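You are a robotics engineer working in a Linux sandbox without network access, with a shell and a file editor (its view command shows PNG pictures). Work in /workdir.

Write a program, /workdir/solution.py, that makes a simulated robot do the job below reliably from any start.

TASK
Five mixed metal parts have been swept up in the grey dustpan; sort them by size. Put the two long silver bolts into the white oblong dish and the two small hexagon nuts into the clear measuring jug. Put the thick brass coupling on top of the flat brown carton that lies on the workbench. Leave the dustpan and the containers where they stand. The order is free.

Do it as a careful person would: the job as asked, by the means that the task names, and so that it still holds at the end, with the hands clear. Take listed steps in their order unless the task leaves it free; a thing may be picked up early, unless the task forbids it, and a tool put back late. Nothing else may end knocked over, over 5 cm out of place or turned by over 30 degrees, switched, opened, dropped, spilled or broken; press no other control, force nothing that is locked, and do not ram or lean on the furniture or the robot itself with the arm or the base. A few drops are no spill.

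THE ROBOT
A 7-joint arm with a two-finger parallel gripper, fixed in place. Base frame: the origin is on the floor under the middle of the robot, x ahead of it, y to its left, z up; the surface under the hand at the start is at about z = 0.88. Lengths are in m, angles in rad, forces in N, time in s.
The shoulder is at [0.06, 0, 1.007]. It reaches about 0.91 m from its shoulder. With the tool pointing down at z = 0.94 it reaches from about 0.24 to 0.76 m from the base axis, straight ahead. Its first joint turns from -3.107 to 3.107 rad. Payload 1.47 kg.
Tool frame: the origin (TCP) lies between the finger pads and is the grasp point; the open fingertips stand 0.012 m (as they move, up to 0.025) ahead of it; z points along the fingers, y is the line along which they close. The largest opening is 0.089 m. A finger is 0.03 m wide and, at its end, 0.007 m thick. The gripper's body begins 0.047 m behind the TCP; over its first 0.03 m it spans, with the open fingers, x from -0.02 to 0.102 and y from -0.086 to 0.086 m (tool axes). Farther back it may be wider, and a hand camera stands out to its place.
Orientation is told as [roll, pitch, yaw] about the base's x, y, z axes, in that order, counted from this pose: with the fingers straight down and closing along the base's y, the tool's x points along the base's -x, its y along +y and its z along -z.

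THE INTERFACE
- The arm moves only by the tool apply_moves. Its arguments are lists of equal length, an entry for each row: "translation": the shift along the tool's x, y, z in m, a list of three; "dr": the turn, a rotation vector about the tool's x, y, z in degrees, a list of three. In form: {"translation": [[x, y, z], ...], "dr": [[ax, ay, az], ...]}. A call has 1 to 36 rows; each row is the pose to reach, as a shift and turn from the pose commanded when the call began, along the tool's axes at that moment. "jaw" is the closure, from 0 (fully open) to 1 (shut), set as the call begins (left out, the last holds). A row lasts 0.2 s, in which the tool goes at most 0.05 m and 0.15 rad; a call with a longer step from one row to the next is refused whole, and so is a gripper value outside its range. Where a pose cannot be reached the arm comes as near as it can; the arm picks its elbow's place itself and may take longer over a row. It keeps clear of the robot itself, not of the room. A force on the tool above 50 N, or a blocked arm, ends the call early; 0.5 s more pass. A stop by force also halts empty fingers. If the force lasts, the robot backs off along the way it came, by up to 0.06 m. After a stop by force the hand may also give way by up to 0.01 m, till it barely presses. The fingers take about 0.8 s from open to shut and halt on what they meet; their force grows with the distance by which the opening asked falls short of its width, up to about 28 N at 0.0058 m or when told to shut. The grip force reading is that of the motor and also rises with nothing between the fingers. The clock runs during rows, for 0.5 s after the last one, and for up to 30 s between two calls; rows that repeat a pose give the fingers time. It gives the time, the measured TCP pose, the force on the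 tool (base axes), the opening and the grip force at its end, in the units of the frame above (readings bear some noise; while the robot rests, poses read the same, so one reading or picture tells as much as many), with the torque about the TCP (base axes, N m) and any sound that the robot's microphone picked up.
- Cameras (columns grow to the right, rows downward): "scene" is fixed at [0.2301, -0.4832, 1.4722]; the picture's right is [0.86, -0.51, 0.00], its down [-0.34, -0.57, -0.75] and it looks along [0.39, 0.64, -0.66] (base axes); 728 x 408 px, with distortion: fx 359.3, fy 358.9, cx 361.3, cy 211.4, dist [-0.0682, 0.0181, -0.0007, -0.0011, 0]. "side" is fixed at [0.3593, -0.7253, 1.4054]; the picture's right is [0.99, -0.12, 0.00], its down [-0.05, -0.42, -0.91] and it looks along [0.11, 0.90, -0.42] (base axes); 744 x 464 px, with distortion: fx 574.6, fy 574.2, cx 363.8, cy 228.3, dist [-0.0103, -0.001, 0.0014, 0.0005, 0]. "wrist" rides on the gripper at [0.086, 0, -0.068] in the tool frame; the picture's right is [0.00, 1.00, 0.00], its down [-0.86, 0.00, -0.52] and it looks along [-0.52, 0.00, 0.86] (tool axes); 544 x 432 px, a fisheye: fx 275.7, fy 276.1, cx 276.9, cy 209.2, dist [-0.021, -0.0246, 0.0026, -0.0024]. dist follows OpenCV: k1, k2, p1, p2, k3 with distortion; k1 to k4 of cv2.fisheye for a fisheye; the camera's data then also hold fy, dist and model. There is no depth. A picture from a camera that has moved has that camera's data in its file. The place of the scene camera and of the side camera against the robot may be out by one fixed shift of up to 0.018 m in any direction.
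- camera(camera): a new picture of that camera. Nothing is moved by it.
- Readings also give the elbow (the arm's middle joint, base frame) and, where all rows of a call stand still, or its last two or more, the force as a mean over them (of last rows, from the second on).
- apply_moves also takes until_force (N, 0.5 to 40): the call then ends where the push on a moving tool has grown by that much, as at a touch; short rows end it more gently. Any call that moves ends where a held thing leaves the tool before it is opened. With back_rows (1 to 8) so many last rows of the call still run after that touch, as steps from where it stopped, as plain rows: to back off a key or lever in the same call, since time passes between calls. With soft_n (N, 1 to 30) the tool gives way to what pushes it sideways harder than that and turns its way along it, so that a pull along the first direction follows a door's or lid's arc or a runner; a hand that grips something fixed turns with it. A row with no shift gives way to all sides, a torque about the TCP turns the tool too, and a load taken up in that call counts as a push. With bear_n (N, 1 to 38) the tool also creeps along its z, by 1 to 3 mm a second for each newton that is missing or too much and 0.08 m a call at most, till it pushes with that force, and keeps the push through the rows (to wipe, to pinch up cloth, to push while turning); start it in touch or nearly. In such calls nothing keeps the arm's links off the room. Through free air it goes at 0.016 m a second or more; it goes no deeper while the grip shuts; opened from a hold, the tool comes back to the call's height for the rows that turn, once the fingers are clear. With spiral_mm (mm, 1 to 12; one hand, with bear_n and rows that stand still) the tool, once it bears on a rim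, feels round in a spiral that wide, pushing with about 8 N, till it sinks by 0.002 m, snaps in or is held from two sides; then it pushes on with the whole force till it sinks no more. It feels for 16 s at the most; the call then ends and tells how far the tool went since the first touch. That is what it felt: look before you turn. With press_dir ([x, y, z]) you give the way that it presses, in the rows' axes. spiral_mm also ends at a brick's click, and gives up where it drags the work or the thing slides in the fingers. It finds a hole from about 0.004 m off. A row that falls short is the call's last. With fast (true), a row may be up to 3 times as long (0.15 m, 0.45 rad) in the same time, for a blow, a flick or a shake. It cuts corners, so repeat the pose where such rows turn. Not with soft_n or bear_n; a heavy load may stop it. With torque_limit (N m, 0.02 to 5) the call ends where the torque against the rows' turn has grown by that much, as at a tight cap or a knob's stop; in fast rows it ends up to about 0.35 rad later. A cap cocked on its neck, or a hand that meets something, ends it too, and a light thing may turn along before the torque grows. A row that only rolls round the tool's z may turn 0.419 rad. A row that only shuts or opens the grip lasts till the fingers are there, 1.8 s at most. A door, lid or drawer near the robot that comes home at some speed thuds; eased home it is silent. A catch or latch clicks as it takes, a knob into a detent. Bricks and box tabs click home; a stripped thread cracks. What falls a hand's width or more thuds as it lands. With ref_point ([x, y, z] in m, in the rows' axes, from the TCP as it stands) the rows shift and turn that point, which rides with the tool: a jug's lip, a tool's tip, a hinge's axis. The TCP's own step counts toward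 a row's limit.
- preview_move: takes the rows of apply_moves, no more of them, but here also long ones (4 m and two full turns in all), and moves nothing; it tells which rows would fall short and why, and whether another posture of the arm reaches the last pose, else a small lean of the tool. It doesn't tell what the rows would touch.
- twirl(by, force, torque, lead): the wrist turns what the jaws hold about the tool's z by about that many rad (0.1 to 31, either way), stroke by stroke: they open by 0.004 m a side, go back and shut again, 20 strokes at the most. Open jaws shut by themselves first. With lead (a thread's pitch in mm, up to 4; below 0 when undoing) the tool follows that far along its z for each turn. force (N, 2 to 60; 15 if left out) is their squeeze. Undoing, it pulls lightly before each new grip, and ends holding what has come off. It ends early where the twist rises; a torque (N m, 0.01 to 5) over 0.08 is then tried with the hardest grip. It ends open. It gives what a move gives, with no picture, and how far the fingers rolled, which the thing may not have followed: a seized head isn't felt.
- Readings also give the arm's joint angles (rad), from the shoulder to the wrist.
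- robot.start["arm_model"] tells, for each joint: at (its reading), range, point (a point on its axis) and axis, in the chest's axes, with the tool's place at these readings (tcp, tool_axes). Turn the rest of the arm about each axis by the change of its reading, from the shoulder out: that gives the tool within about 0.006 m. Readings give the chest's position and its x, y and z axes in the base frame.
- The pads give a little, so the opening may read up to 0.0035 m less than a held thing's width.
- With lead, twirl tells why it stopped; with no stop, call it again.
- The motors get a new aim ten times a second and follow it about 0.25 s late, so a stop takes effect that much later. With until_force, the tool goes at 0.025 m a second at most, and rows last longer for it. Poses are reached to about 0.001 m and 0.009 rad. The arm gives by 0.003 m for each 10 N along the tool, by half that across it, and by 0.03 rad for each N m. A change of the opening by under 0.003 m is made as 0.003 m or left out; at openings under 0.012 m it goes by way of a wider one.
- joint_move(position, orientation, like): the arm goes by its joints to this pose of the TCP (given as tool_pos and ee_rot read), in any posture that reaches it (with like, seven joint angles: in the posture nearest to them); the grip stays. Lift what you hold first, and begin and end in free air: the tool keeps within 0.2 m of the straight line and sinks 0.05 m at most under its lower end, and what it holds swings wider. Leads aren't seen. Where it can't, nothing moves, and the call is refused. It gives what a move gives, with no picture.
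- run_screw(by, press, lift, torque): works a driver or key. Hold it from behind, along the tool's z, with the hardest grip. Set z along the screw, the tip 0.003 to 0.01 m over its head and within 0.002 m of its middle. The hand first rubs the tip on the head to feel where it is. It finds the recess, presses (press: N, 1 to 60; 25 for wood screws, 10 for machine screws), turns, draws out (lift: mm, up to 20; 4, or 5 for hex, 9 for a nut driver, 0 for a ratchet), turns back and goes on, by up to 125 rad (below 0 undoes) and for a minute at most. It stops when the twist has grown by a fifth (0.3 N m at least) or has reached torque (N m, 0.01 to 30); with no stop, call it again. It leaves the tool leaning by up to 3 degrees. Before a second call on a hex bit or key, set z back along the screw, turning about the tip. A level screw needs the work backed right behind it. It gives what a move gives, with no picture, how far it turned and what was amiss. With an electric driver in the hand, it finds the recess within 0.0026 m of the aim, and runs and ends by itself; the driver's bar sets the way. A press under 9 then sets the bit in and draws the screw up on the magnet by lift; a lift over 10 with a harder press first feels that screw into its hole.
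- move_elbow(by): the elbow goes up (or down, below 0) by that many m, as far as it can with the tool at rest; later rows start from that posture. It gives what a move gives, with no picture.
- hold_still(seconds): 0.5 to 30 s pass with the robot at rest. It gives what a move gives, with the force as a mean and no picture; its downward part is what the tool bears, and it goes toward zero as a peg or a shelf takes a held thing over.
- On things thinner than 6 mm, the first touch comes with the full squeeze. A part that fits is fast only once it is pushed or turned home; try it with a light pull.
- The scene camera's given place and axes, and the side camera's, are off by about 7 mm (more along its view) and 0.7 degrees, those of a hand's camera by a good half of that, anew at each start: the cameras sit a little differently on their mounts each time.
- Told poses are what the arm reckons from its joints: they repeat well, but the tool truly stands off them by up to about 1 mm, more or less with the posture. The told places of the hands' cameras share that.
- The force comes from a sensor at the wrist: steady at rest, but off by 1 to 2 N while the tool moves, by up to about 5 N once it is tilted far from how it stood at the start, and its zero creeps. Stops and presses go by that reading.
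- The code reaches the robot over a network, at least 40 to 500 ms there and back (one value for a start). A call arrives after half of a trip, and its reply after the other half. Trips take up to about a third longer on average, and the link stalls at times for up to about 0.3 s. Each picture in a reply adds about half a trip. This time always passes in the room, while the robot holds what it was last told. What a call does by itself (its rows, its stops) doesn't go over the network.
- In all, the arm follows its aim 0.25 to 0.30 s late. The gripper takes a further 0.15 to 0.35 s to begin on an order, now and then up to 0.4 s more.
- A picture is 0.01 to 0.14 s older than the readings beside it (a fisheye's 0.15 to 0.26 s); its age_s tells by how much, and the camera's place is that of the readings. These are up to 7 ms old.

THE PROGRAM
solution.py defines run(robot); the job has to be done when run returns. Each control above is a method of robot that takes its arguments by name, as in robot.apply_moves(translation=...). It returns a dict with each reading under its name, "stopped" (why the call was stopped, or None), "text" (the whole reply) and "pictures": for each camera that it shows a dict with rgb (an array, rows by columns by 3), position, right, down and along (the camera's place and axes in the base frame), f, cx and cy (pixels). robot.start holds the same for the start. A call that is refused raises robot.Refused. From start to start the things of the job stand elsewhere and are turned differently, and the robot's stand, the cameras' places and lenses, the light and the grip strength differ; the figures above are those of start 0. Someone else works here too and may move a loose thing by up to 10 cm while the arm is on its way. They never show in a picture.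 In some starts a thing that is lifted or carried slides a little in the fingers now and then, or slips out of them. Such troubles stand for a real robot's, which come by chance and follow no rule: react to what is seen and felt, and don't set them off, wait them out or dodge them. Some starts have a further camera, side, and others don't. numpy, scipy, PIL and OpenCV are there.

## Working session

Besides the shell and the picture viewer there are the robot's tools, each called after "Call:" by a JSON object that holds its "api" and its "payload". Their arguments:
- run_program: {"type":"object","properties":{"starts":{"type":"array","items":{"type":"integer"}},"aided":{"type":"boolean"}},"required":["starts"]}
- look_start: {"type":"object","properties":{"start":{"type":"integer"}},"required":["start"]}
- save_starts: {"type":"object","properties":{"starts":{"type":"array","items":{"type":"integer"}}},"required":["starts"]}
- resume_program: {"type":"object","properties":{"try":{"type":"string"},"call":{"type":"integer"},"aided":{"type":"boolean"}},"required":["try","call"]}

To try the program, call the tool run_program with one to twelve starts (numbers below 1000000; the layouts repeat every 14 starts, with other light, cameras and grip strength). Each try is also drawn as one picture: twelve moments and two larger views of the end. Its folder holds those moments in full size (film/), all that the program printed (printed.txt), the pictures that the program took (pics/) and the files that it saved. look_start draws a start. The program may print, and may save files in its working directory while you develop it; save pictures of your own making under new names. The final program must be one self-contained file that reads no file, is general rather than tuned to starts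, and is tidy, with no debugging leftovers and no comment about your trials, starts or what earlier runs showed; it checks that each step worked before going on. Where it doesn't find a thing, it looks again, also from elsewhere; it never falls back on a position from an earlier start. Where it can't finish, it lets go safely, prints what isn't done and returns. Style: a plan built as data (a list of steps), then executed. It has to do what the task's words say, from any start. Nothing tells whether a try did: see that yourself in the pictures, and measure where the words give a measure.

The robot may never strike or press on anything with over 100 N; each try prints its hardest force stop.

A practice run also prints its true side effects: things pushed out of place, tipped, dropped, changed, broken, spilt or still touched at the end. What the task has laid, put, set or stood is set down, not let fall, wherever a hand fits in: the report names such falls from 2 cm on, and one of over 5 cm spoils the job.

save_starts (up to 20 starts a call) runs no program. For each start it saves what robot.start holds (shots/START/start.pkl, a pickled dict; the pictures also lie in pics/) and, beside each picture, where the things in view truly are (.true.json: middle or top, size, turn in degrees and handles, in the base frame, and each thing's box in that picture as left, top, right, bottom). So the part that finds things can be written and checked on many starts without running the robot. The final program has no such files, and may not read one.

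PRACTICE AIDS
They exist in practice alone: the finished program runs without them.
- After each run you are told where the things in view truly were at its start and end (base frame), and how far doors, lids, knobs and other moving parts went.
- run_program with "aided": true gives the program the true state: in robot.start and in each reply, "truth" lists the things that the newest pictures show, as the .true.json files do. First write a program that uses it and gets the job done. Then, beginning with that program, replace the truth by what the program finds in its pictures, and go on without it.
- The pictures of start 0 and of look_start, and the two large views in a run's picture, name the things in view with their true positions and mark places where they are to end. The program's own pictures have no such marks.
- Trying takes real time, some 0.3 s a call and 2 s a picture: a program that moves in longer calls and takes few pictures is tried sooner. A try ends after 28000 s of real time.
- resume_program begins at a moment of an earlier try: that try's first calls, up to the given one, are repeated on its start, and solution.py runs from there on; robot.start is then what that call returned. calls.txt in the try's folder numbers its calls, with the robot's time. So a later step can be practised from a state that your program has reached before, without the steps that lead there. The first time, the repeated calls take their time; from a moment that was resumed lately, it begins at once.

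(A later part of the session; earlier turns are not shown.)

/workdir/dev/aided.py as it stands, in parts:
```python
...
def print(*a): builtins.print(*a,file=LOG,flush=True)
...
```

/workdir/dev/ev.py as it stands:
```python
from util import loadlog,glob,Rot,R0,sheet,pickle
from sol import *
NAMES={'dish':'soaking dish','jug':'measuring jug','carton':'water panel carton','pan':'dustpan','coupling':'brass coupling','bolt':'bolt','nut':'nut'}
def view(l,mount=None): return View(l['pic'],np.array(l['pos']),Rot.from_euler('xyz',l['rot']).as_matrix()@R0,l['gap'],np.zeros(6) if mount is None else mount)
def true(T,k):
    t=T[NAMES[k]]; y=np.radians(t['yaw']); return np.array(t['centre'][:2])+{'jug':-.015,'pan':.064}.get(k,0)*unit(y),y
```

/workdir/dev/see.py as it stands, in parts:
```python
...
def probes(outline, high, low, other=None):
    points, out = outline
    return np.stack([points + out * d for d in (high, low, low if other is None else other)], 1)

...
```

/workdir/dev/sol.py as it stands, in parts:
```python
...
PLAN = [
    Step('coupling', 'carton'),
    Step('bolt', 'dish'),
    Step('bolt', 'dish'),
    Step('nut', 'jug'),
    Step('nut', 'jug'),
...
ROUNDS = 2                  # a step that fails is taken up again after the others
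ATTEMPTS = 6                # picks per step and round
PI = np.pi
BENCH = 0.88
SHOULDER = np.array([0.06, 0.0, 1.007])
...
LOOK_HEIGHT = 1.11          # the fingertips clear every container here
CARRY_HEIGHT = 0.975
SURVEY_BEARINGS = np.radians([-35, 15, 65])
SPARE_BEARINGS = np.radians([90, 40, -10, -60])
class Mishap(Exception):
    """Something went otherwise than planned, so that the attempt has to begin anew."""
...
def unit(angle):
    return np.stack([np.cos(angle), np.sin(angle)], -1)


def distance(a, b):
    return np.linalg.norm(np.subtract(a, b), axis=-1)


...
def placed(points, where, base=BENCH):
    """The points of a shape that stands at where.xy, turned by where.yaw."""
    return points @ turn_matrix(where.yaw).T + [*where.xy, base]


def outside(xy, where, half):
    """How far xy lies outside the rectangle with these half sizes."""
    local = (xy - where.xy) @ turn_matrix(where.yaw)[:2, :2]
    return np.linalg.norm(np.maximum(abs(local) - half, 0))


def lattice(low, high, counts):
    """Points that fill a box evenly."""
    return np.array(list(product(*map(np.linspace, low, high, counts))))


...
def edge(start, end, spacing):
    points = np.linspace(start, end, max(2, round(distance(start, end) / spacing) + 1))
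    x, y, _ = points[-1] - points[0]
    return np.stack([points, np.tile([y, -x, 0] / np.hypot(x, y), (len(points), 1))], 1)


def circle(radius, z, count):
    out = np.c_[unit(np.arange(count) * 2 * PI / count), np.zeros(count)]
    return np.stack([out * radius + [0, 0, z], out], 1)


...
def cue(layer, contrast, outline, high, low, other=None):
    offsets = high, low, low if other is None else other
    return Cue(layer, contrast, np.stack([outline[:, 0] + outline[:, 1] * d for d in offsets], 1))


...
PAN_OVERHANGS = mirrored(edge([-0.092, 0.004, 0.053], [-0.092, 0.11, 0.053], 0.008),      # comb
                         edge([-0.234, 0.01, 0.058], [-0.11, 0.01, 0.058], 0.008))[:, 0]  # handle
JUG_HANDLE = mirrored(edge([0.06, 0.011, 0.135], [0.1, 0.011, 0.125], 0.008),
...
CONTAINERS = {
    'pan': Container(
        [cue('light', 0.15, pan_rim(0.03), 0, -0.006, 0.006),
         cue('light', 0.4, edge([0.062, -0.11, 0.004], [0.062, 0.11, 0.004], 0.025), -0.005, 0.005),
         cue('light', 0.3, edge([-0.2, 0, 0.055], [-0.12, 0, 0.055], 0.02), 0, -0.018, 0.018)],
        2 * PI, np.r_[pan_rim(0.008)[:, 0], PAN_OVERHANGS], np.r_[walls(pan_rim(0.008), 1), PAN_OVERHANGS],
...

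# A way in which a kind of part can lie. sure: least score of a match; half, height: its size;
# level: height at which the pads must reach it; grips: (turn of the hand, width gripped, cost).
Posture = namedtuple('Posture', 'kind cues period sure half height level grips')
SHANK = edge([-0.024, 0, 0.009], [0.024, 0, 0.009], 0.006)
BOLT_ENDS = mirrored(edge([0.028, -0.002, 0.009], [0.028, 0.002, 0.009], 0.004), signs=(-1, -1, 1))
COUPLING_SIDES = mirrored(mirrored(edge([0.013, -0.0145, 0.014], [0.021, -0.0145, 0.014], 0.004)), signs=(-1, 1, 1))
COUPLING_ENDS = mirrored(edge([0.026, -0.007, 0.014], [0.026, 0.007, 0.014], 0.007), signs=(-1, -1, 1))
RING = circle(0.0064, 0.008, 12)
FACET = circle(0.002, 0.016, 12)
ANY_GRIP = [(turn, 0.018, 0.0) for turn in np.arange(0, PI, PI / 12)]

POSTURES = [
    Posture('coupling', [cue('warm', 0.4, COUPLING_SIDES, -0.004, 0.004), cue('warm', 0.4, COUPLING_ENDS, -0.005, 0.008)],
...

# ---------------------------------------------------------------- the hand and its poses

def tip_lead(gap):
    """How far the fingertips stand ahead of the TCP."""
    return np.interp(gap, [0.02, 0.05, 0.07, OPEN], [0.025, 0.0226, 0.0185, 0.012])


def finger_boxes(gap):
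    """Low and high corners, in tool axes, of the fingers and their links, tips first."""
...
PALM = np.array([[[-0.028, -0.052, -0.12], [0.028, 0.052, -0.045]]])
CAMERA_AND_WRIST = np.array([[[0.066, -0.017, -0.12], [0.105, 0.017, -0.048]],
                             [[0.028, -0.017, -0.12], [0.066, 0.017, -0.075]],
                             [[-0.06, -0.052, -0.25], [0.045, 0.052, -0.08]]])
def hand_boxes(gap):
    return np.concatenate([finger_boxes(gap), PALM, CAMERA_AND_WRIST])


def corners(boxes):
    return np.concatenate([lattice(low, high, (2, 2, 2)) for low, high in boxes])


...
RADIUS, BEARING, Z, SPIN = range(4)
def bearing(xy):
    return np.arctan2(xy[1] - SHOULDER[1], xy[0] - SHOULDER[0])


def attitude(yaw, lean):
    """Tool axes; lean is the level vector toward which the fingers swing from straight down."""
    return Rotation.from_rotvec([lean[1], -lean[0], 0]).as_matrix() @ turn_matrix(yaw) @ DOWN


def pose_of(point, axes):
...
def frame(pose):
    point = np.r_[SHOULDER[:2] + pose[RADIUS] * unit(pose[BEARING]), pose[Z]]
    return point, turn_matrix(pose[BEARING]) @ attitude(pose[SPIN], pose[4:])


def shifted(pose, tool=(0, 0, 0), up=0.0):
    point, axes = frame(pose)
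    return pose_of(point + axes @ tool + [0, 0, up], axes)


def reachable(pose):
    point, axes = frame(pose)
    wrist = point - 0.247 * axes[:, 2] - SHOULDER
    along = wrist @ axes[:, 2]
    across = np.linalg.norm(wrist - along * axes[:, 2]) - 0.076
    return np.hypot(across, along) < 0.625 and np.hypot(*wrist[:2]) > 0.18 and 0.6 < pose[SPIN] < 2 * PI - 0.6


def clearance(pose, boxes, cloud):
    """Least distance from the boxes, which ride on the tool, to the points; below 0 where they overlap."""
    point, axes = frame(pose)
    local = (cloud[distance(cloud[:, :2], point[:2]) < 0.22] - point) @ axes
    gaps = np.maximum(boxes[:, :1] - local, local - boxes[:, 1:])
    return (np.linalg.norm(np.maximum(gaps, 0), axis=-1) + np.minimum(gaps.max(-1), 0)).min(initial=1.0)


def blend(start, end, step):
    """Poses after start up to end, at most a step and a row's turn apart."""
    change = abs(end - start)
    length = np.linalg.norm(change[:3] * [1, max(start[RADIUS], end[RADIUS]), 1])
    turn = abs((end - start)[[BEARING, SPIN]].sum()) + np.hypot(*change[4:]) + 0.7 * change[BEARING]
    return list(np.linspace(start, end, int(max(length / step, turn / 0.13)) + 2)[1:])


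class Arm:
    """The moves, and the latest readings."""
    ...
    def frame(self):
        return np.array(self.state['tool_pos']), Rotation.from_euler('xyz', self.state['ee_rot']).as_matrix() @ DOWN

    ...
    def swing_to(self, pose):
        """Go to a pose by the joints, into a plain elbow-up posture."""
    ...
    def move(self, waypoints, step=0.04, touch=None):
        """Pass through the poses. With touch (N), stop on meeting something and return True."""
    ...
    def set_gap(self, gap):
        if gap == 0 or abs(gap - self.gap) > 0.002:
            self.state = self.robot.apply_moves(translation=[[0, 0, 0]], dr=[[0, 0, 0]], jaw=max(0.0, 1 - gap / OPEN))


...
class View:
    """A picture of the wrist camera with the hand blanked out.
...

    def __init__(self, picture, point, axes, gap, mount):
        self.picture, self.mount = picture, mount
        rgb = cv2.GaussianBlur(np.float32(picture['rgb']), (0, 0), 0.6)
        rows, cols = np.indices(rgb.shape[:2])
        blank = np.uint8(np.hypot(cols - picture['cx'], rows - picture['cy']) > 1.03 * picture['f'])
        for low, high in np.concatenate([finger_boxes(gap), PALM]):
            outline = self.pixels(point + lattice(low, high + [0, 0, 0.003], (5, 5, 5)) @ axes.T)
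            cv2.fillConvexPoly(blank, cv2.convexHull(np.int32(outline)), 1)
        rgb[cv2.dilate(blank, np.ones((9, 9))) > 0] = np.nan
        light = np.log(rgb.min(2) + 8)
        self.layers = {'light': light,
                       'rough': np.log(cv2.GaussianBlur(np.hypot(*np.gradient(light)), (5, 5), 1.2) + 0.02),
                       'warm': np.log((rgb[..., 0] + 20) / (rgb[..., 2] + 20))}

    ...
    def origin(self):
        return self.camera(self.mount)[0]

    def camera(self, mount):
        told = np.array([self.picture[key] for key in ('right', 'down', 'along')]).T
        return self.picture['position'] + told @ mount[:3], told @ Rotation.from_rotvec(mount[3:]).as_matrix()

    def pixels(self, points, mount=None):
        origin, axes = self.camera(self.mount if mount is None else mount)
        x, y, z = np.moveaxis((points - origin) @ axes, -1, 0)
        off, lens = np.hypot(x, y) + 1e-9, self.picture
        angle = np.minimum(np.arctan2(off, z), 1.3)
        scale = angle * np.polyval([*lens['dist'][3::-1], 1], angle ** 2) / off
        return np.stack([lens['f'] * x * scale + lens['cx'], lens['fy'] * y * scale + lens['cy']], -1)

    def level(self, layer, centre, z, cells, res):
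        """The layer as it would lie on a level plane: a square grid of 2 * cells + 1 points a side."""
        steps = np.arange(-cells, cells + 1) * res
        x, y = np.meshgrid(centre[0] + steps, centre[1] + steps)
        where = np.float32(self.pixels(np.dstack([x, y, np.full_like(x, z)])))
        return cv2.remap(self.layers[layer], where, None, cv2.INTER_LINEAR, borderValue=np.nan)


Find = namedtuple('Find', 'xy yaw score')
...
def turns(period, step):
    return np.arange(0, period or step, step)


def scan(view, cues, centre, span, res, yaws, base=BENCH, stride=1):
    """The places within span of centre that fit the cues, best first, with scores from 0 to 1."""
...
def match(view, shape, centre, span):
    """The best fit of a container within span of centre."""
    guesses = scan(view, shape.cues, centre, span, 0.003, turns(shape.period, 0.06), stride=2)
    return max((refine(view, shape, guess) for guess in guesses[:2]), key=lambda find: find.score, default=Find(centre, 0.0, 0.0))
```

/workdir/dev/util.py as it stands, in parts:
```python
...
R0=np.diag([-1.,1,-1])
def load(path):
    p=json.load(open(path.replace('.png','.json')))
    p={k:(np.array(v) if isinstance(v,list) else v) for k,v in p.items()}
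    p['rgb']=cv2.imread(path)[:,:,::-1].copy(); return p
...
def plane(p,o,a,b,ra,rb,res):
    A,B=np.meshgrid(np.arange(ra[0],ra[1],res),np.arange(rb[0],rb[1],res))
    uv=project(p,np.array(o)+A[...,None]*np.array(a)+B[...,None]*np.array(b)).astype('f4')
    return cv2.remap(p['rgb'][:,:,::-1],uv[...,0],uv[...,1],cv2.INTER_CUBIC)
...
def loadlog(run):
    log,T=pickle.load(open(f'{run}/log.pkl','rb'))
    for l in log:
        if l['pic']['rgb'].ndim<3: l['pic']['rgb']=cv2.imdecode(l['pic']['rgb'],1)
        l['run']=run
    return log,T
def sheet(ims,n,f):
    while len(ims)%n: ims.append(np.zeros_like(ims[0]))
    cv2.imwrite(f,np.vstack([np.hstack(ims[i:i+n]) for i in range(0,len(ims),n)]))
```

```bash
cd /workdir/dev && python - <<'E'
s=open('sol.py').read()
s=s.replace("""    return np.concatenate([finger_boxes(gap), PALM, CAMERA_AND_WRIST])""","""    return np.concatenate([CAMERA_AND_WRIST, PALM, finger_boxes(gap)])""")
s=s.replace("def __init__(self, picture, point, axes, gap, mount):","def __init__(self, picture, point, axes, boxes, mount):")
s=s.replace("for low, high in np.concatenate([finger_boxes(gap), PALM]):","for low, high in boxes[len(CAMERA_AND_WRIST):]:")
s=s.replace("""edge([-0.234, 0.01, 0.058], [-0.11, 0.01, 0.058], 0.008))[:, 0]  # handle""","""edge([-0.234, 0.007, 0.06], [-0.11, 0.007, 0.058], 0.008))[:, 0]  # handle""")
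a=s.index("POSTURES = ["); b=s.index("# ---------------------------------------------------------------- the hand and")
s=s[:a]+'''COUPLING = Posture(
    'coupling', [cue('warm', 0.4, COUPLING_SIDES, -0.004, 0.004), cue('warm', 0.4, COUPLING_ENDS, -0.005, 0.008)],
    PI, 0.5, (0.027, 0.016), 0.027, 0.012, [(0, 0.031, 0), (PI / 2, 0.054, 0.8)])
FLAT_NUT = Posture(
    'nut', [cue('light', 0.5, RING, 0, -0.0064), cue('light', 0.3, RING, 0, 0.004), cue('rough', 0.8, RING, -0.002, 0.01)],
    0, 0.72, (0.008, 0.008), 0.008, 0.006, ANY_GRIP)
BOLT = Posture(
    'bolt', [cue('light', 0.3, SHANK, 0, -0.006, 0.006), cue('rough', 0.8, SHANK, 0, -0.015, 0.015),
             cue('rough', 0.8, BOLT_ENDS, -0.003, 0.008), cue('light', 0.2, BOLT_ENDS, -0.005, 0.003)],
    PI, 0.66, (0.029, 0.007), 0.016, 0.007, [(0, 0.012, 0), (0.25, 0.018, 0.5), (-0.25, 0.018, 0.5), (PI / 2, 0.062, 1.0)])
HOSE_CLIP = Posture(
    'hose clip', [cue('rough', 0.8, circle(0.02, 0.008, 20), 0, -0.013, 0.012)],
    0, 0.62, (0.023, 0.023), 0.012, 0, [])
NUT_ON_EDGE = Posture(
    'nut', [cue('light', 0.3, FACET, 0, 0.006), cue('rough', 0.8, FACET, 0.002, 0.016)],
    0, 0.7, (0.008, 0.008), 0.017, 0.008, ANY_GRIP)
POSTURES = [COUPLING, FLAT_NUT, BOLT, HOSE_CLIP, NUT_ON_EDGE]     # of two that overlap, the earlier holds
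HELD_GAPS = {'coupling': (0.022, 0.06), 'bolt': (0.006, 0.062), 'nut': (0.005, 0.021)}


'''+s[b:]
s+='''

# holder: the container that the part lies in or on; None on the bench
Part = namedtuple('Part', 'posture xy yaw score holder')


def floor_of(holder):
    return BENCH + (CONTAINERS[holder].floor if holder else 0.0)


def body_of(part):
    a, b = part.posture.half
    return placed(lattice([-a, -b, 0.002], [a, b, part.posture.height], (round(a / 0.004) + 1, round(b / 0.004) + 1, 2)),
                  part, floor_of(part.holder))


def mark_of(part):
    """The point of a part that its cues are centred on."""
    return np.r_[part.xy, floor_of(part.holder) + part.posture.cues[0].probes[0, 0, 2]]


def distinct(parts):
    """Without the matches that lie on a more telling or a better one."""
    kept = []
    for part in sorted(parts, key=lambda p: ([q is p.posture for q in POSTURES].index(True), -p.score)):
        margin = 0.01 if part.posture is NUT_ON_EDGE else 0.003
        if all(outside(part.xy, other, other.posture.half) > margin for other in kept):
            kept.append(part)
    return kept


def twin(part, others, tolerance):
    """The sighting among the others that shows the same part, or None."""
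    alike = [other for other in others if other.posture is part.posture and distance(other.xy, part.xy) < tolerance
             and abs(np.sin(other.yaw - part.yaw)) < 0.3]
    return min(alike, key=lambda other: distance(other.xy, part.xy), default=None)


class Scene:
    """What is known of the bench, and how pictures add to it."""

    def __init__(self):
        self.mount = np.zeros(6)
        self.where = {}             # container name -> Find
        self.parts = []
        self.first_views = []       # taken before anything was moved

    def obstacles(self, parts):
        bodies = [placed(CONTAINERS[name].body, where) for name, where in self.where.items()]
        return np.concatenate([np.empty((0, 3)), *bodies, *map(body_of, parts)])

    def near(self, xy, margin):
        """The containers that reach to within the margin of xy."""
        return [name for name, where in self.where.items()
                if outside(xy, where, CONTAINERS[name].half) <= CONTAINERS[name].rounding + margin]

    def locate(self, name, views, sure):
        """Find a container anywhere in the views."""
        return self.adopt(name, [match(view, CONTAINERS[name], view.origin[:2], 0.5) for view in views], sure)

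    def track(self, name, views, sure):
        """Find a container again about where it was."""
        return self.adopt(name, [match(view, CONTAINERS[name], self.where[name].xy, 0.13) for view in views], sure)

    def adopt(self, name, finds, sure):
        best = max(finds, key=lambda find: find.score)
        if best.score >= sure:
            self.where[name] = best
        return best.score >= sure

    def sightings(self, view, centre, span):
        """The parts that one view shows within span of centre."""
        edges = np.concatenate([placed(CONTAINERS[name].edges, where) for name, where in self.where.items()])
        bases = [BENCH + 0.003] + [floor_of('carton')] * ('carton' in self.near(centre, span))
        parts = []
        for posture, base in product(POSTURES, bases):
            for find in scan(view, posture.cues, centre, span + posture.half[0], 0.001, turns(posture.period, 0.08), base):
                if find.score < posture.sure:
                    break
                part = Part(posture, *find, next(iter(self.near(find.xy, 0)), None))
                sight = view.origin - mark_of(part)
                grazes_edge = np.linalg.norm(np.cross(edges - mark_of(part), sight), axis=1).min() < 0.007 * np.linalg.norm(sight)
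                if abs(floor_of(part.holder) - base) < 0.01 and not grazes_edge:
                    parts.append(part)
        return [part for part in distinct(parts) if distance(part.xy, centre) < span]

    def calibrate(self, views):
        """Correct the camera's mount so that views from several sides agree on the parts in the pan."""
        seen = [[part for part in self.sightings(view, self.where['pan'].xy, 0.14)
                 if part.holder == 'pan' and part.posture is not NUT_ON_EDGE] for view in views]
        marks, shots = [], []
        for part in seen[len(seen) // 2]:
            twins = [(view, other) for view, others in zip(views, seen) if (other := twin(part, others, 0.024))]
            if len(twins) > 1:
                blur = 0.8 if part.posture is FLAT_NUT else 2.0
                shots += [(len(marks), view, view.pixels(mark_of(other)), blur) for view, other in twins]
                marks.append(mark_of(part))

        def misfit(x):
            points = np.array(marks) + np.c_[x[6:].reshape(-1, 2), np.zeros(len(marks))]
            errors = [(view.pixels(points[i], x[:6]) - pixel) / blur for i, view, pixel, blur in shots]
            return np.concatenate([x[:3] / 0.004, x[3:6] / 0.007, *errors])

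        if len(marks) > 1:
            self.mount[:] = least_squares(misfit, np.zeros(6 + 2 * len(marks)), loss='soft_l1', x_scale=0.01).x[:6]

    def was_there(self, part):
        """Whether the nearest of the first views already showed something like the part in its place."""
        mark, posture = mark_of(part), part.posture
        views = [view for view in self.first_views if np.isfinite(view.level('light', mark, mark[2], 4, 0.006)).all()]
        if not views:
            return False
        view = min(views, key=lambda v: distance(v.origin, mark))
        finds = scan(view, posture.cues, part.xy, 0.008, 0.001, [part.yaw], floor_of(part.holder))
        return bool(finds) and finds[0].score > 0.8 * part.score

    def take_stock(self, views, centre, span):
        """Renew the parts around centre: those that two views show in the same place."""
        for name in self.near(centre, 0.1):
            self.track(name, views, 0.6)
        seen = [self.sightings(view, centre, span) for view in views]
        agreed = []
        for part in sum(seen, []):
            twins = [other for others in seen if (other := twin(part, others, 0.009))]
            fixture = part.holder in (None, 'carton') and part.posture is not HOSE_CLIP and self.was_there(part)
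            if len(twins) > 1 and not fixture:
                agreed.append(part._replace(xy=np.mean([other.xy for other in twins], 0)))
        kept = [part for part in self.parts if distance(part.xy, centre) > span - 0.02 and not twin(part, agreed, 0.02)]
        self.parts = distinct(kept + agreed)


# ---------------------------------------------------------------- choosing poses

Grasp = namedtuple('Grasp', 'pose gap width')
RELEASE = 0.014             # how much the fingers open to let go


def look_pose(xy, spin):
    """The hand points at xy from above, leaning no more than its reach asks."""
    radius = max(0.25, distance(xy, SHOULDER[:2]))
    for lean in np.arange(0.15 if radius > 0.5 else 0, 0.85, 0.05):
        pose = np.array([radius - (LOOK_HEIGHT - BENCH) * np.tan(lean), bearing(xy), LOOK_HEIGHT, spin, lean, 0])
        if reachable(pose):
            break
    return pose


def drawn_back(pose, height):
    """The pose moved back along the fingers until the TCP is at that height."""
    return shifted(pose, (0, 0, (height - pose[Z]) / frame(pose)[1][2, 2]))


def standing_on(floor, point, axes, outline):
    """The pose on the tool's axis through point at which the outline just touches the floor."""
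    lowest = point[2] + (outline @ axes[2]).min()
    return pose_of(point + axes[:, 2] * (floor - lowest) / axes[2, 2], axes)


def plan_grasp(part, cloud, failed):
    """The plainest grasp that keeps the hand off the cloud and differs from the poses that failed."""
    posture, floor = part.posture, floor_of(part.holder)
    options = []
    for (turn, width, cost), flip, shift, slacks, pitch in product(
            posture.grips, (0, PI), (0, -0.005, 0.005, -0.01, 0.01), product((0.01, 0.004), repeat=2), (0, -0.25, 0.25, -0.5, 0.5)):
        yaw = part.yaw + turn + flip
        extent = max(0.0, abs(unit(turn)) @ posture.half - 0.011)
        pad_rise = abs(np.sin(pitch)) * max(0.003, 0.015 - np.sign(pitch) * shift - extent)
        if 0.0015 + pad_rise <= posture.level:
            cost += 40 * abs(shift) + 100 * (0.02 - sum(slacks)) + 2.5 * abs(pitch) + 0.1 * np.cos(yaw - bearing(part.xy)) + 0.1
            options.append((cost, yaw, width, shift, slacks, pitch))
    best, least = None, np.inf
    for cost, yaw, width, shift, slacks, pitch in sorted(options):
        if cost >= least:
            break
        gap, axes = width + sum(slacks), attitude(yaw, pitch * unit(yaw))
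        point = np.r_[part.xy, floor + posture.level] - axes @ [shift, (slacks[0] - slacks[1]) / 2, 0]
        pose = standing_on(floor + 0.0015, point, axes, corners(finger_boxes(width)[:1]))
        if not (reachable(pose) and reachable(shifted(pose, (0, 0, -0.1)))):
            continue
        between = [[[-0.015, -gap / 2, -0.045], [0.015, gap / 2, tip_lead(width)]]]
        room = clearance(pose, np.concatenate([hand_boxes(gap), between]), cloud)
        cost += 400 * max(0, 0.006 - room)
        cost += sum(1.5 for other in failed if distance(frame(other)[0], frame(pose)[0]) < 0.015 and abs(np.sin(other[SPIN] - pose[SPIN])) < 0.2)
        if room > -0.004 and cost < least:
            best, least = Grasp(pose, gap, width), cost
    if best is None:
        raise Mishap(f'the hand finds no room around the {posture.kind}')
    return best


def hover_height(name):
    return max(1.04, BENCH + CONTAINERS[name].edges[:, 2].max() + 0.07)


def plan_release(name, where, arm, cloud):
    """Where the held part is let go, and how far it then hangs over the container's floor."""
    room, boxes = np.array(CONTAINERS[name].room), arm.boxes(arm.gap + RELEASE)
    outline = np.concatenate([arm.load, corners(finger_boxes(arm.gap)[:2])])
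    best, least = None, np.inf
    for spot, turn in product(np.unique(lattice([*-room, 0], [*room, 0], (9, 3, 1)), axis=0), np.arange(4) * PI / 2):
        point = placed(spot, where, floor_of(name))
        for lean in np.arange(0, 0.75, 0.06):
            axes = attitude(where.yaw + turn, lean * unit(bearing(point)))
            pose = standing_on(floor_of(name), point + [0, 0, 0.008] - axes @ arm.load.mean(0), axes, outline)
            cost = 3 * lean + 0.15 * abs(pose[SPIN] - arm.pose[SPIN]) + distance(point[:2], arm.frame[0][:2])
            if cost > least:
                break
            hang = 0.0
            while (free := clearance(shifted(pose, up=hang), boxes, cloud)) < 0.005:
                hang += 0.004
            pose = shifted(pose, up=hang)
            cost += 60 * hang + 100 * max(0, 0.016 - free)
            if cost < least and reachable(pose) and reachable(drawn_back(pose, hover_height(name))):
                best, least = (pose, hang), cost
    if best is None:
        raise Mishap(f'the {name} is out of reach')
    return best


# ---------------------------------------------------------------- the job

class Job:

    def __init__(self, robot):
        self.robot = robot
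        self.arm = Arm(robot)
        self.scene = Scene()
        self.done = Counter()       # Step -> how often it has been completed
        self.trouble_spots = []     # where attempts went wrong, latest first
        self.searched = []          # places inspected since the hand last touched anything
        self.failed = []            # grasp poses that took nothing

    def remaining(self):
        return list((Counter(PLAN) - self.done).elements())

    def travel(self, goal, touch=None):
        """Back out of wherever the hand is and go to the goal, over all that is known to stand between."""
        boxes, cloud = self.arm.boxes(self.arm.gap), self.scene.obstacles(self.scene.parts)
        loaded = self.arm.load is not None
        step = 0.02 if loaded else 0.035

        def cramped(pose):
            return pose[Z] < CARRY_HEIGHT or clearance(pose, boxes, cloud) < 0.022

        start = self.arm.pose
        while cramped(start):
            start = shifted(start, (0, 0, -0.01))
        path = np.array([start, *blend(start, goal, step)])
        if loaded:
            path[:-1, Z] = start[Z]
        for pose in path:
            while cramped(pose):
                pose[Z] += 0.01
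        heights = np.minimum(np.maximum.accumulate(path[:, Z]), np.maximum.accumulate(path[::-1, Z])[::-1])
        index = np.arange(len(path))
        path[:, Z] = (heights - 0.7 * step * abs(index[:, None] - index)).max(1)
        if self.arm.move([start, *path, goal], 1.4 * step, touch):
            raise Mishap('the hand met something on its way')

    def snap(self):
        picture = self.robot.camera(camera='wrist')['pictures']['wrist']
        return View(picture, *self.arm.frame, self.arm.boxes(self.arm.gap), self.scene.mount)

    def look(self, xy, spin):
        self.travel(look_pose(xy, spin))
        return self.snap()

    def look_around(self, xy):
        spins = [PI / 2, PI, 3 * PI / 2]
        return [self.look(xy, spin) for spin in (spins if self.arm.pose[SPIN] < PI else spins[::-1])]

    def overview(self, toward):
        self.arm.swing_to(np.array([0.42, toward, 1.3, PI, 0.52, 0]))
        return self.snap()

    def survey(self):
        """Find the containers and the parts, and calibrate the camera on the way."""
        scene = self.scene
        bearings = SURVEY_BEARINGS if self.arm.pose[BEARING] < SURVEY_BEARINGS.mean() else SURVEY_BEARINGS[::-1]
        scene.first_views = [self.overview(toward) for toward in bearings]
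        if not self.locate('pan'):
            raise Mishap('the dustpan is not to be seen')
        views = self.look_around(scene.where['pan'].xy)
        scene.track('pan', views, 0.5)
        scene.calibrate(views)
        for name in dict.fromkeys(step.goal for step in PLAN):
            self.locate(name)
        scene.first_views += views
        scene.take_stock(views, scene.where['pan'].xy, 0.17)
        self.searched = [scene.where['pan'].xy]

    def locate(self, name):
        """Find a container in the first views, or else in views from further places."""
        views = list(self.scene.first_views)
        if self.scene.locate(name, views, 0.58):
            return True
        for toward in SPARE_BEARINGS:
            views.append(self.overview(toward))
            if self.scene.locate(name, views[-1:], 0.58):
                return True
        return self.scene.locate(name, views, 0.52)

    def inspect(self, xy):
        self.scene.take_stock(self.look_around(xy), xy, 0.17)
        self.searched.append(xy)

    def strays(self, step):
        return [part for part in self.scene.parts if part.posture.kind == step.part and part.holder not in (step.goal, 'jug')]

    def arrived(self, step, parts):
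        return sum(part.posture.kind == step.part and part.holder == step.goal for part in parts)

    def search_places(self):
        """Where a missing part may lie, the likeliest first."""
        centres = self.trouble_spots[:3] + [self.scene.where['pan'].xy]
        yield from centres
        for radius, count in (0.17, 6), (0.32, 10):
            for centre, angle in product(centres, np.arange(count) * 2 * PI / count):
                xy = centre + radius * unit(angle + bearing(centre))
                yield SHOULDER[:2] + np.clip(distance(xy, SHOULDER[:2]), 0.28, 0.52) * unit(np.clip(bearing(xy), -1.2, 1.9))
            yield from (where.xy for where in self.scene.where.values())

    def find(self, step):
        """A part for the step; None if one more than expected already lies in its place."""
        def failures(part):
            return sum(distance(frame(pose)[0][:2], part.xy) < 0.015 for pose in self.failed)

        places = (xy for xy in self.search_places() if all(distance(xy, other) > 0.08 for other in self.searched))
        while True:
            parts = [part for part in self.strays(step) if failures(part) < (2 if part.posture is NUT_ON_EDGE else 6)]
            if parts:
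                return min(parts, key=lambda part: (failures(part), part.posture is NUT_ON_EDGE, -part.score))
            if self.arrived(step, self.scene.parts) > self.done[step]:
                return None
            xy = next(places, None)
            if xy is None:
                raise LookupError(f'no {step.part} is to be found')
            self.inspect(xy)

    def aim(self, part):
        """Hover over the part, see that it is still there and settle the grasp."""
        others = [other for other in self.scene.parts if other is not part]
        grasp = plan_grasp(part, self.scene.obstacles(others), self.failed)
        self.arm.set_gap(grasp.gap)
        self.travel(shifted(grasp.pose, (0, 0, -0.1)), 10 if part.holder is None and grasp.pose[RADIUS] > 0.55 else None)
        seen = self.scene.sightings(self.snap(), part.xy, 0.06)
        again = twin(part, seen, 0.012)
        if again is None and not self.searched:
            raise Mishap(f'the {part.posture.kind} is no longer where it was')
        others += [other for other in seen if other.posture is not NUT_ON_EDGE and distance(other.xy, part.xy) > 0.012]
        part = again or part
        return part, plan_grasp(part, self.scene.obstacles(others), self.failed)

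    def pick(self, known):
        arm, kind = self.arm, known.posture.kind
        part, grasp = self.aim(known)
        arm.set_gap(grasp.gap)
        self.travel(shifted(grasp.pose, (0, 0, -0.1)))
        self.searched = []
        self.failed.append(grasp.pose)
        if arm.move([shifted(grasp.pose, (0, 0, -0.025))], 0.005, touch=5) or arm.move([grasp.pose], 0.003, touch=3):
            if arm.pose[Z] > grasp.pose[Z] + 0.003:
                raise Mishap(f'the fingers met something beside the {kind}')
            arm.move([shifted(arm.pose, up=0.002 + tip_lead(grasp.width) - tip_lead(grasp.gap))])
        arm.set_gap(0)
        if not HELD_GAPS[kind][0] < arm.gap < min(HELD_GAPS[kind][1], grasp.width + 0.01):
            arm.set_gap(grasp.gap)
            raise Mishap(f'the fingers did not close on the {kind}')
        self.failed.pop()
        self.scene.parts = [other for other in self.scene.parts if other is not known]
        point, axes = arm.frame
        arm.load = (body_of(part) - point) @ axes
        arm.load[:, 1] -= arm.load[:, 1].mean()

    def lower(self, pose, hang):
        """Go down by feel; True once the part rests, or the hand is as deep as it fits."""
        arm = self.arm
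        if arm.move([shifted(pose, up=0.03)], 0.005, touch=4):
            return False
        if hang > 0.03:
            return not arm.move([pose], 0.003, touch=2.5)
        for _ in range(2):
            if not arm.move([shifted(pose, up=-hang - 0.012)], 0.0015, touch=2.5):
                return False
            arm.move([shifted(arm.pose, up=0.002)])
            if arm.pose[Z] < pose[Z] + 0.01:
                break
        return True

    def set_down(self, name):
        arm, scene = self.arm, self.scene

        def hover():
            release = plan_release(name, scene.where[name], arm, scene.obstacles(scene.parts))
            self.travel(drawn_back(release[0], hover_height(name)))
            return release

        for _ in range(4):
            hover()
            before = scene.where[name].xy
            if not scene.track(name, [self.snap()], 0.48):
                scene.track(name, self.look_around(before), 0.52)
            elif distance(before, scene.where[name].xy) < 0.02 and self.lower(*hover()):
                arm.load = None
                arm.set_gap(arm.gap + RELEASE)
                return
        raise Mishap(f'the hand does not get down to the {name}')

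    def confirm(self, step):
        """See that the part lies where it was let go, or at least nowhere around it."""
        scene, spin, xy = self.scene, self.arm.pose[SPIN], self.arm.frame[0][:2]
        view = self.look(xy + 0.05 * unit(spin + bearing(xy)), spin)
        seen = [part for part in scene.sightings(view, xy, 0.15) if part.holder == step.goal and part.posture.kind == step.part]
        if len(seen) > self.done[step]:
            scene.parts = [part for part in scene.parts if part.holder != step.goal or part.posture.kind != step.part] + seen[:self.done[step] + 1]
            return
        self.inspect(xy)
        to_come = PLAN.count(step) - self.done[step] - 1
        if self.arrived(step, scene.parts) <= self.done[step] and len(self.strays(step)) > to_come:
            raise Mishap(f'the {step.part} did not stay in place')

    def recover(self):
        """After a mishap: put back what is still held, then see how things lie."""
        try:
            if self.arm.load is not None:
                self.set_down('pan')
        except Mishap as mishap:
            print(mishap)
        xy = self.arm.frame[0][:2]
        self.trouble_spots.insert(0, xy)
        self.searched = []
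        self.inspect(xy)

    def execute(self, step):
        if step.goal not in self.scene.where:
            print(f'the {step.goal} is not to be seen')
            return
        for _ in range(ATTEMPTS):
            try:
                part = self.find(step)
                if part is not None:
                    self.pick(part)
                    self.set_down(step.goal)
                    self.confirm(step)
                self.done[step] += 1
                return
            except LookupError as lack:
                print(lack)
                return
            except Mishap as mishap:
                print(f'{step.part}: {mishap}')
                self.recover()

    def check_pan(self):
        """A part that still lies in the pan reopens its step."""
        self.searched = []
        self.inspect(self.scene.where['pan'].xy)
        for step in set(PLAN):
            left = sum(part.holder == 'pan' and part.posture is not NUT_ON_EDGE for part in self.strays(step))
            self.done[step] = max(0, min(self.done[step], PLAN.count(step) - left))

    def stand_clear(self):
        """Let go of anything still held, low over what is below, and raise the hand."""
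        arm = self.arm
        if arm.load is not None:
            arm.move([np.r_[arm.pose[:Z], BENCH + 0.02, arm.pose[SPIN:]]], 0.003, touch=3)
            arm.load = None
            arm.set_gap(arm.gap + RELEASE)
        self.travel(np.array([0.4, arm.pose[BEARING], 1.2, PI, 0.2, 0]))


def run(robot):
    job = Job(robot)
    try:
        job.survey()
        for _ in range(ROUNDS):
            for step in job.remaining():
                job.execute(step)
            job.check_pan()
            if not job.remaining():
                break
    except Mishap as mishap:
        print(mishap)
    try:
        job.stand_clear()
    except Mishap as mishap:
        print(mishap)
    for step in job.remaining():
        print(f'NOT DONE: {step.part} to the {step.goal}')
    if not job.remaining():
        print('all five parts are sorted')
'''
open('sol.py','w').write(s)
s=open('ev.py').read().replace("R0,l['gap'],","R0,hand_boxes(l['gap']),"); open('ev.py','w').write(s)
E
cat > t10.py <<'E'
# single-view sightings against truth
from ev import *
from util import plane
import time,sys
M=pickle.load(open('mounts.pkl','rb')); rows=[]
for run,m in list(M.items())[int(sys.argv[1])::2]:
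    log,_=loadlog(run); T={}
    for n,l in enumerate(log):
        T.update({t['name']:t for t in l['truth']})
        if l['tag'] not in('pan','search','close','lost') and 'after' not in l['tag']: continue
        if run[10]!='8' and l['tag'] in('pan','close') and n>10: continue
        sc=Scene(); sc.mount[:]=m; sc.where={k:Find(*true(T,k),1) for k in CONTAINERS}
        v=view(l,m); tool=Rot.from_euler('xyz',l['rot']).as_matrix()@R0; c=(l['pos']+tool[:,2]*(l['pos'][2]-.885)/-tool[2,2])[:2]; span=.06 if l['tag']=='close' else .15
        ps=sc.sightings(v,c,span); used=set()
        for t in l['truth']:
            k={'brass coupling':'coupling'}.get(t['name'],t['name'])
            if k not in('coupling','bolt','nut','hose clip') or t['centre'][2]<.87: continue
            g=[p for p in ps if p.posture.kind==k and distance(p.xy,t['centre'][:2])<.012]; used|={id(p) for p in g}
            if distance(t['centre'][:2],c)<span-.02 and np.isfinite(v.level('light',t['centre'],t['centre'][2],10,.002)).all():
                rows.append((k,1,g[0].score if g else 0,run,n,l['tag'],t['centre'],(sc.near(np.array(t['centre'][:2]),0)+[None])[0]))
        rows+=[(p.posture.kind+'E'*(p.posture is NUT_ON_EDGE),0,p.score,run,n,l['tag'],mark_of(p),p.holder) for p in ps if id(p) not in used]
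pickle.dump(rows,open(f'rows{sys.argv[1]}.pkl','wb'))
E
cat > t11.py <<'E'
from ev import *
from util import plane
rows=sum((pickle.load(open(f'rows{i}.pkl','rb')) for i in (0,1)),[]); ims=[]; L={}
for key in sorted({(r[0],r[1]) for r in rows}):
    R=sorted([r for r in rows if r[:2]==key],key=lambda r:r[2]*(1 if key[1] else -1))
    for h in {r[7] for r in R}: print(key,h,sum(r[7]==h for r in R),np.round(np.percentile([r[2] for r in R if r[7]==h],[0,10,25,50,90,100]),2))
    for r in (R*12)[:12]:
        if r[3] not in L: L[r[3]]=loadlog(r[3])[0]
        im=plane(L[r[3]][r[4]]['pic'],r[6],[1,0,0],[0,-1,0],(-.05,.05),(-.05,.05),.0007)[:140,:140].copy(); cv2.putText(im,f'{key[0][:5]}{key[1]} {r[2]:.2f} {r[5][:7]}',(1,12),0,.38,(0,255,255)); ims.append(im)
sheet(ims,12,'a.png')
E
time (python t10.py 0 & python t10.py 1; wait); python t11.py
```

```text
('bolt', 0) None 8 [0.66 0.67 0.67 0.68 0.69 0.7 ]
('bolt', 0) carton 3 [0.69 0.69 0.69 0.69 0.7  0.7 ]
('bolt', 0) jug 20 [0.66 0.67 0.67 0.69 0.72 0.75]
('bolt', 1) None 31 [0.75 0.85 0.86 0.89 0.97 0.98]
('bolt', 1) dish 46 [0.   0.   0.   0.69 0.78 0.87]
('bolt', 1) pan 154 [0.7  0.76 0.79 0.84 0.9  0.94]
('coupling', 0) None 8 [0.53 0.53 0.58 0.61 0.64 0.64]
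('coupling', 0) carton 2 [0.5  0.5  0.51 0.51 0.52 0.52]
('coupling', 1) None 23 [0.   0.77 0.82 0.84 0.85 0.86]
('coupling', 1) carton 17 [0.   0.   0.   0.   0.63 0.68]
('coupling', 1) pan 66 [0.82 0.85 0.87 0.88 0.89 0.9 ]
('hose clip', 0) None 7 [0.63 0.64 0.66 0.68 0.71 0.72]
('hose clip', 0) pan 16 [0.62 0.62 0.62 0.63 0.67 0.68]
('hose clip', 0) jug 2 [0.63 0.63 0.63 0.63 0.64 0.64]
('hose clip', 1) None 6 [0.93 0.94 0.96 0.96 0.97 0.98]
('nut', 1) None 11 [0.95 0.95 0.97 0.99 0.99 1.  ]
('nut', 1) carton 6 [0.86 0.9  0.94 0.97 0.98 0.98]
('nut', 1) jug 42 [0.   0.74 0.9  0.93 0.96 0.99]
('nut', 1) pan 181 [0.81 0.9  0.93 0.96 0.98 0.99]
('nut', 1) dish 6 [0.   0.36 0.74 0.81 0.89 0.92]
('nutE', 0) None 13 [0.7  0.71 0.71 0.73 0.8  0.83]
('nutE', 0) carton 13 [0.74 0.74 0.76 0.82 0.87 0.92]
('nutE', 0) jug 36 [0.7  0.7  0.72 0.75 0.79 0.85]
('nutE', 0) pan 11 [0.7  0.74 0.76 0.8  0.89 0.9 ]
('nutE', 0) dish 15 [0.71 0.72 0.74 0.76 0.84 0.93]
real	1m33.836s
user	2m48.507s
sys	0m2.838s
```

View /workdir/dev/a.png

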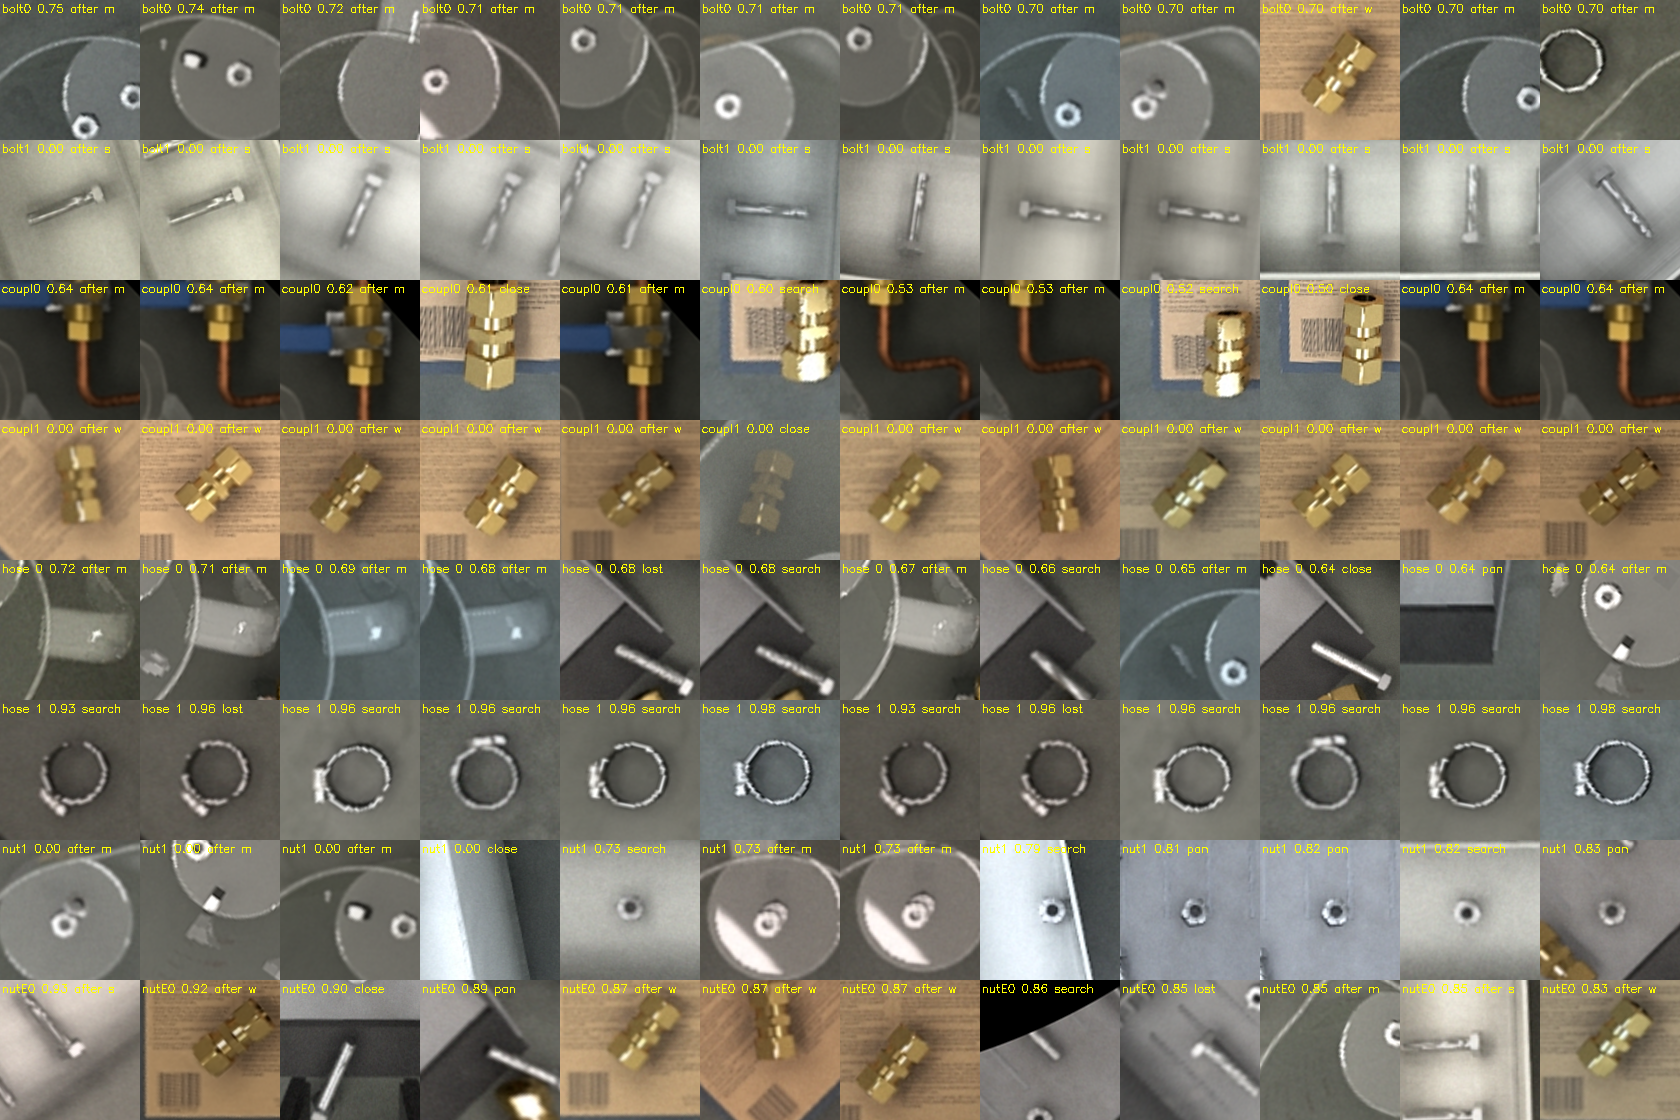

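```bash
cd /workdir/dev && python - <<'E'
s=open('sol.py').read()
a=s.index("# A way in which a kind"); b=s.index("SHANK = ")
s=s[:a]+'''# A way in which a kind of thing can lie. sure: least score of a match; half, height: its size;
# level: height at which the pads must reach it; grips: (turn of the hand, width gripped, cost);
# holders: the containers in which it looks like this, None standing for the bare bench.
Posture = namedtuple('Posture', 'kind cues period sure half height level grips holders')

'''+s[b:]
a=s.index("COUPLING = Posture("); b=s.index("HELD_GAPS")
s=s[:a]+'''COUPLING = Posture(
    'coupling', [cue('yellow', 0.25, COUPLING_SIDES, -0.004, 0.004), cue('yellow', 0.25, COUPLING_ENDS, -0.005, 0.008)],
    PI, 0.55, (0.027, 0.016), 0.027, 0.012, [(0, 0.031, 0), (PI / 2, 0.054, 0.8)], (None, 'pan', 'carton', 'dish'))
FLAT_NUT = Posture(
    'nut', [cue('light', 0.5, RING, 0, -0.0064), cue('light', 0.3, RING, 0, 0.004), cue('rough', 0.8, RING, -0.002, 0.01)],
    0, 0.72, (0.008, 0.008), 0.008, 0.006, ANY_GRIP, (None, *CONTAINERS))
BOLT = Posture(
    'bolt', [cue('light', 0.3, SHANK, 0, -0.006, 0.006), cue('rough', 0.8, SHANK, 0, -0.015, 0.015),
             cue('rough', 0.8, BOLT_ENDS, -0.003, 0.008), cue('light', 0.2, BOLT_ENDS, -0.005, 0.003)],
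    PI, 0.68, (0.029, 0.007), 0.016, 0.007,
    [(0, 0.012, 0), (0.25, 0.018, 0.5), (-0.25, 0.018, 0.5), (PI / 2, 0.062, 1.0)], (None, 'pan', 'carton'))
BOLT_ON_WHITE = BOLT._replace(
    cues=[cue('rough', 0.6, SHANK, 0, -0.015, 0.015), cue('rough', 0.6, BOLT_ENDS, -0.003, 0.008)], holders=('dish',))
HOSE_CLIP = Posture(
    'hose clip', [cue('rough', 0.8, circle(0.02, 0.008, 20), 0, -0.013, 0.012)],
    0, 0.8, (0.023, 0.023), 0.012, 0, [], (None,))
NUT_ON_EDGE = FLAT_NUT._replace(
    cues=[cue('light', 0.3, FACET, 0, 0.006), cue('rough', 0.8, FACET, 0.002, 0.016)],
    height=0.017, level=0.008, holders=(None, 'pan', 'carton', 'jug'))
POSTURES = [COUPLING, FLAT_NUT, BOLT, BOLT_ON_WHITE, HOSE_CLIP, NUT_ON_EDGE]    # of two that overlap, the earlier holds
'''+s[b:]
s=s.replace("""        light = np.log(rgb.min(2) + 8)
""","""        light = np.log(rgb.min(2) + 8)
        red, green, blue = np.moveaxis(np.log(rgb + 15), -1, 0)
""").replace("""'warm': np.log((rgb[..., 0] + 20) / (rgb[..., 2] + 20))}""","""'warm': red - blue, 'yellow': 2 * green - red - blue}""")
s=s.replace("""        bases = [BENCH + 0.003] + [floor_of('carton')] * ('carton' in self.near(centre, span))
        parts = []
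        for posture, base in product(POSTURES, bases):
""","""        holders = {None, *self.near(centre, span)}
        bases = [BENCH + 0.003] + [floor_of('carton')] * ('carton' in holders)
        parts = []
        for posture, base in product([p for p in POSTURES if holders & set(p.holders)], bases):
""").replace("if abs(floor_of(part.holder) - base) < 0.01 and not grazes_edge:","if part.holder in posture.holders and abs(floor_of(part.holder) - base) < 0.01 and not grazes_edge:")
open('sol.py','w').write(s)
E
time (python t10.py 0 & python t10.py 1; wait); python t11.py
```

```text
('bolt', 0) None 4 [0.68 0.69 0.69 0.7  0.72 0.72]
('bolt', 0) dish 62 [0.68 0.69 0.69 0.71 0.76 0.83]
('bolt', 1) None 31 [0.75 0.85 0.86 0.89 0.97 0.98]
('bolt', 1) dish 46 [0.88 0.92 0.94 0.96 0.98 0.99]
('bolt', 1) pan 154 [0.7  0.76 0.79 0.84 0.9  0.94]
('coupling', 0) None 3 [0.56 0.59 0.63 0.69 0.69 0.7 ]
('coupling', 1) None 23 [0.   0.61 0.65 0.67 0.7  0.7 ]
('coupling', 1) pan 66 [0.77 0.78 0.79 0.8  0.81 0.83]
('coupling', 1) carton 17 [0.57 0.66 0.68 0.7  0.71 0.73]
('hose clip', 1) None 6 [0.93 0.94 0.96 0.96 0.97 0.98]
('nut', 1) None 11 [0.95 0.95 0.97 0.99 0.99 1.  ]
('nut', 1) jug 42 [0.   0.84 0.91 0.93 0.96 0.99]
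('nut', 1) carton 6 [0.86 0.9  0.94 0.97 0.98 0.98]
('nut', 1) dish 6 [0.   0.36 0.74 0.81 0.89 0.92]
('nut', 1) pan 181 [0.81 0.9  0.93 0.96 0.98 0.99]
('nutE', 0) None 21 [0.72 0.73 0.74 0.77 0.88 0.88]
('nutE', 0) pan 11 [0.74 0.76 0.77 0.8  0.89 0.9 ]
('nutE', 0) jug 39 [0.72 0.74 0.76 0.77 0.82 0.85]
real	1m40.114s
user	2m56.144s
sys	0m2.903s
```

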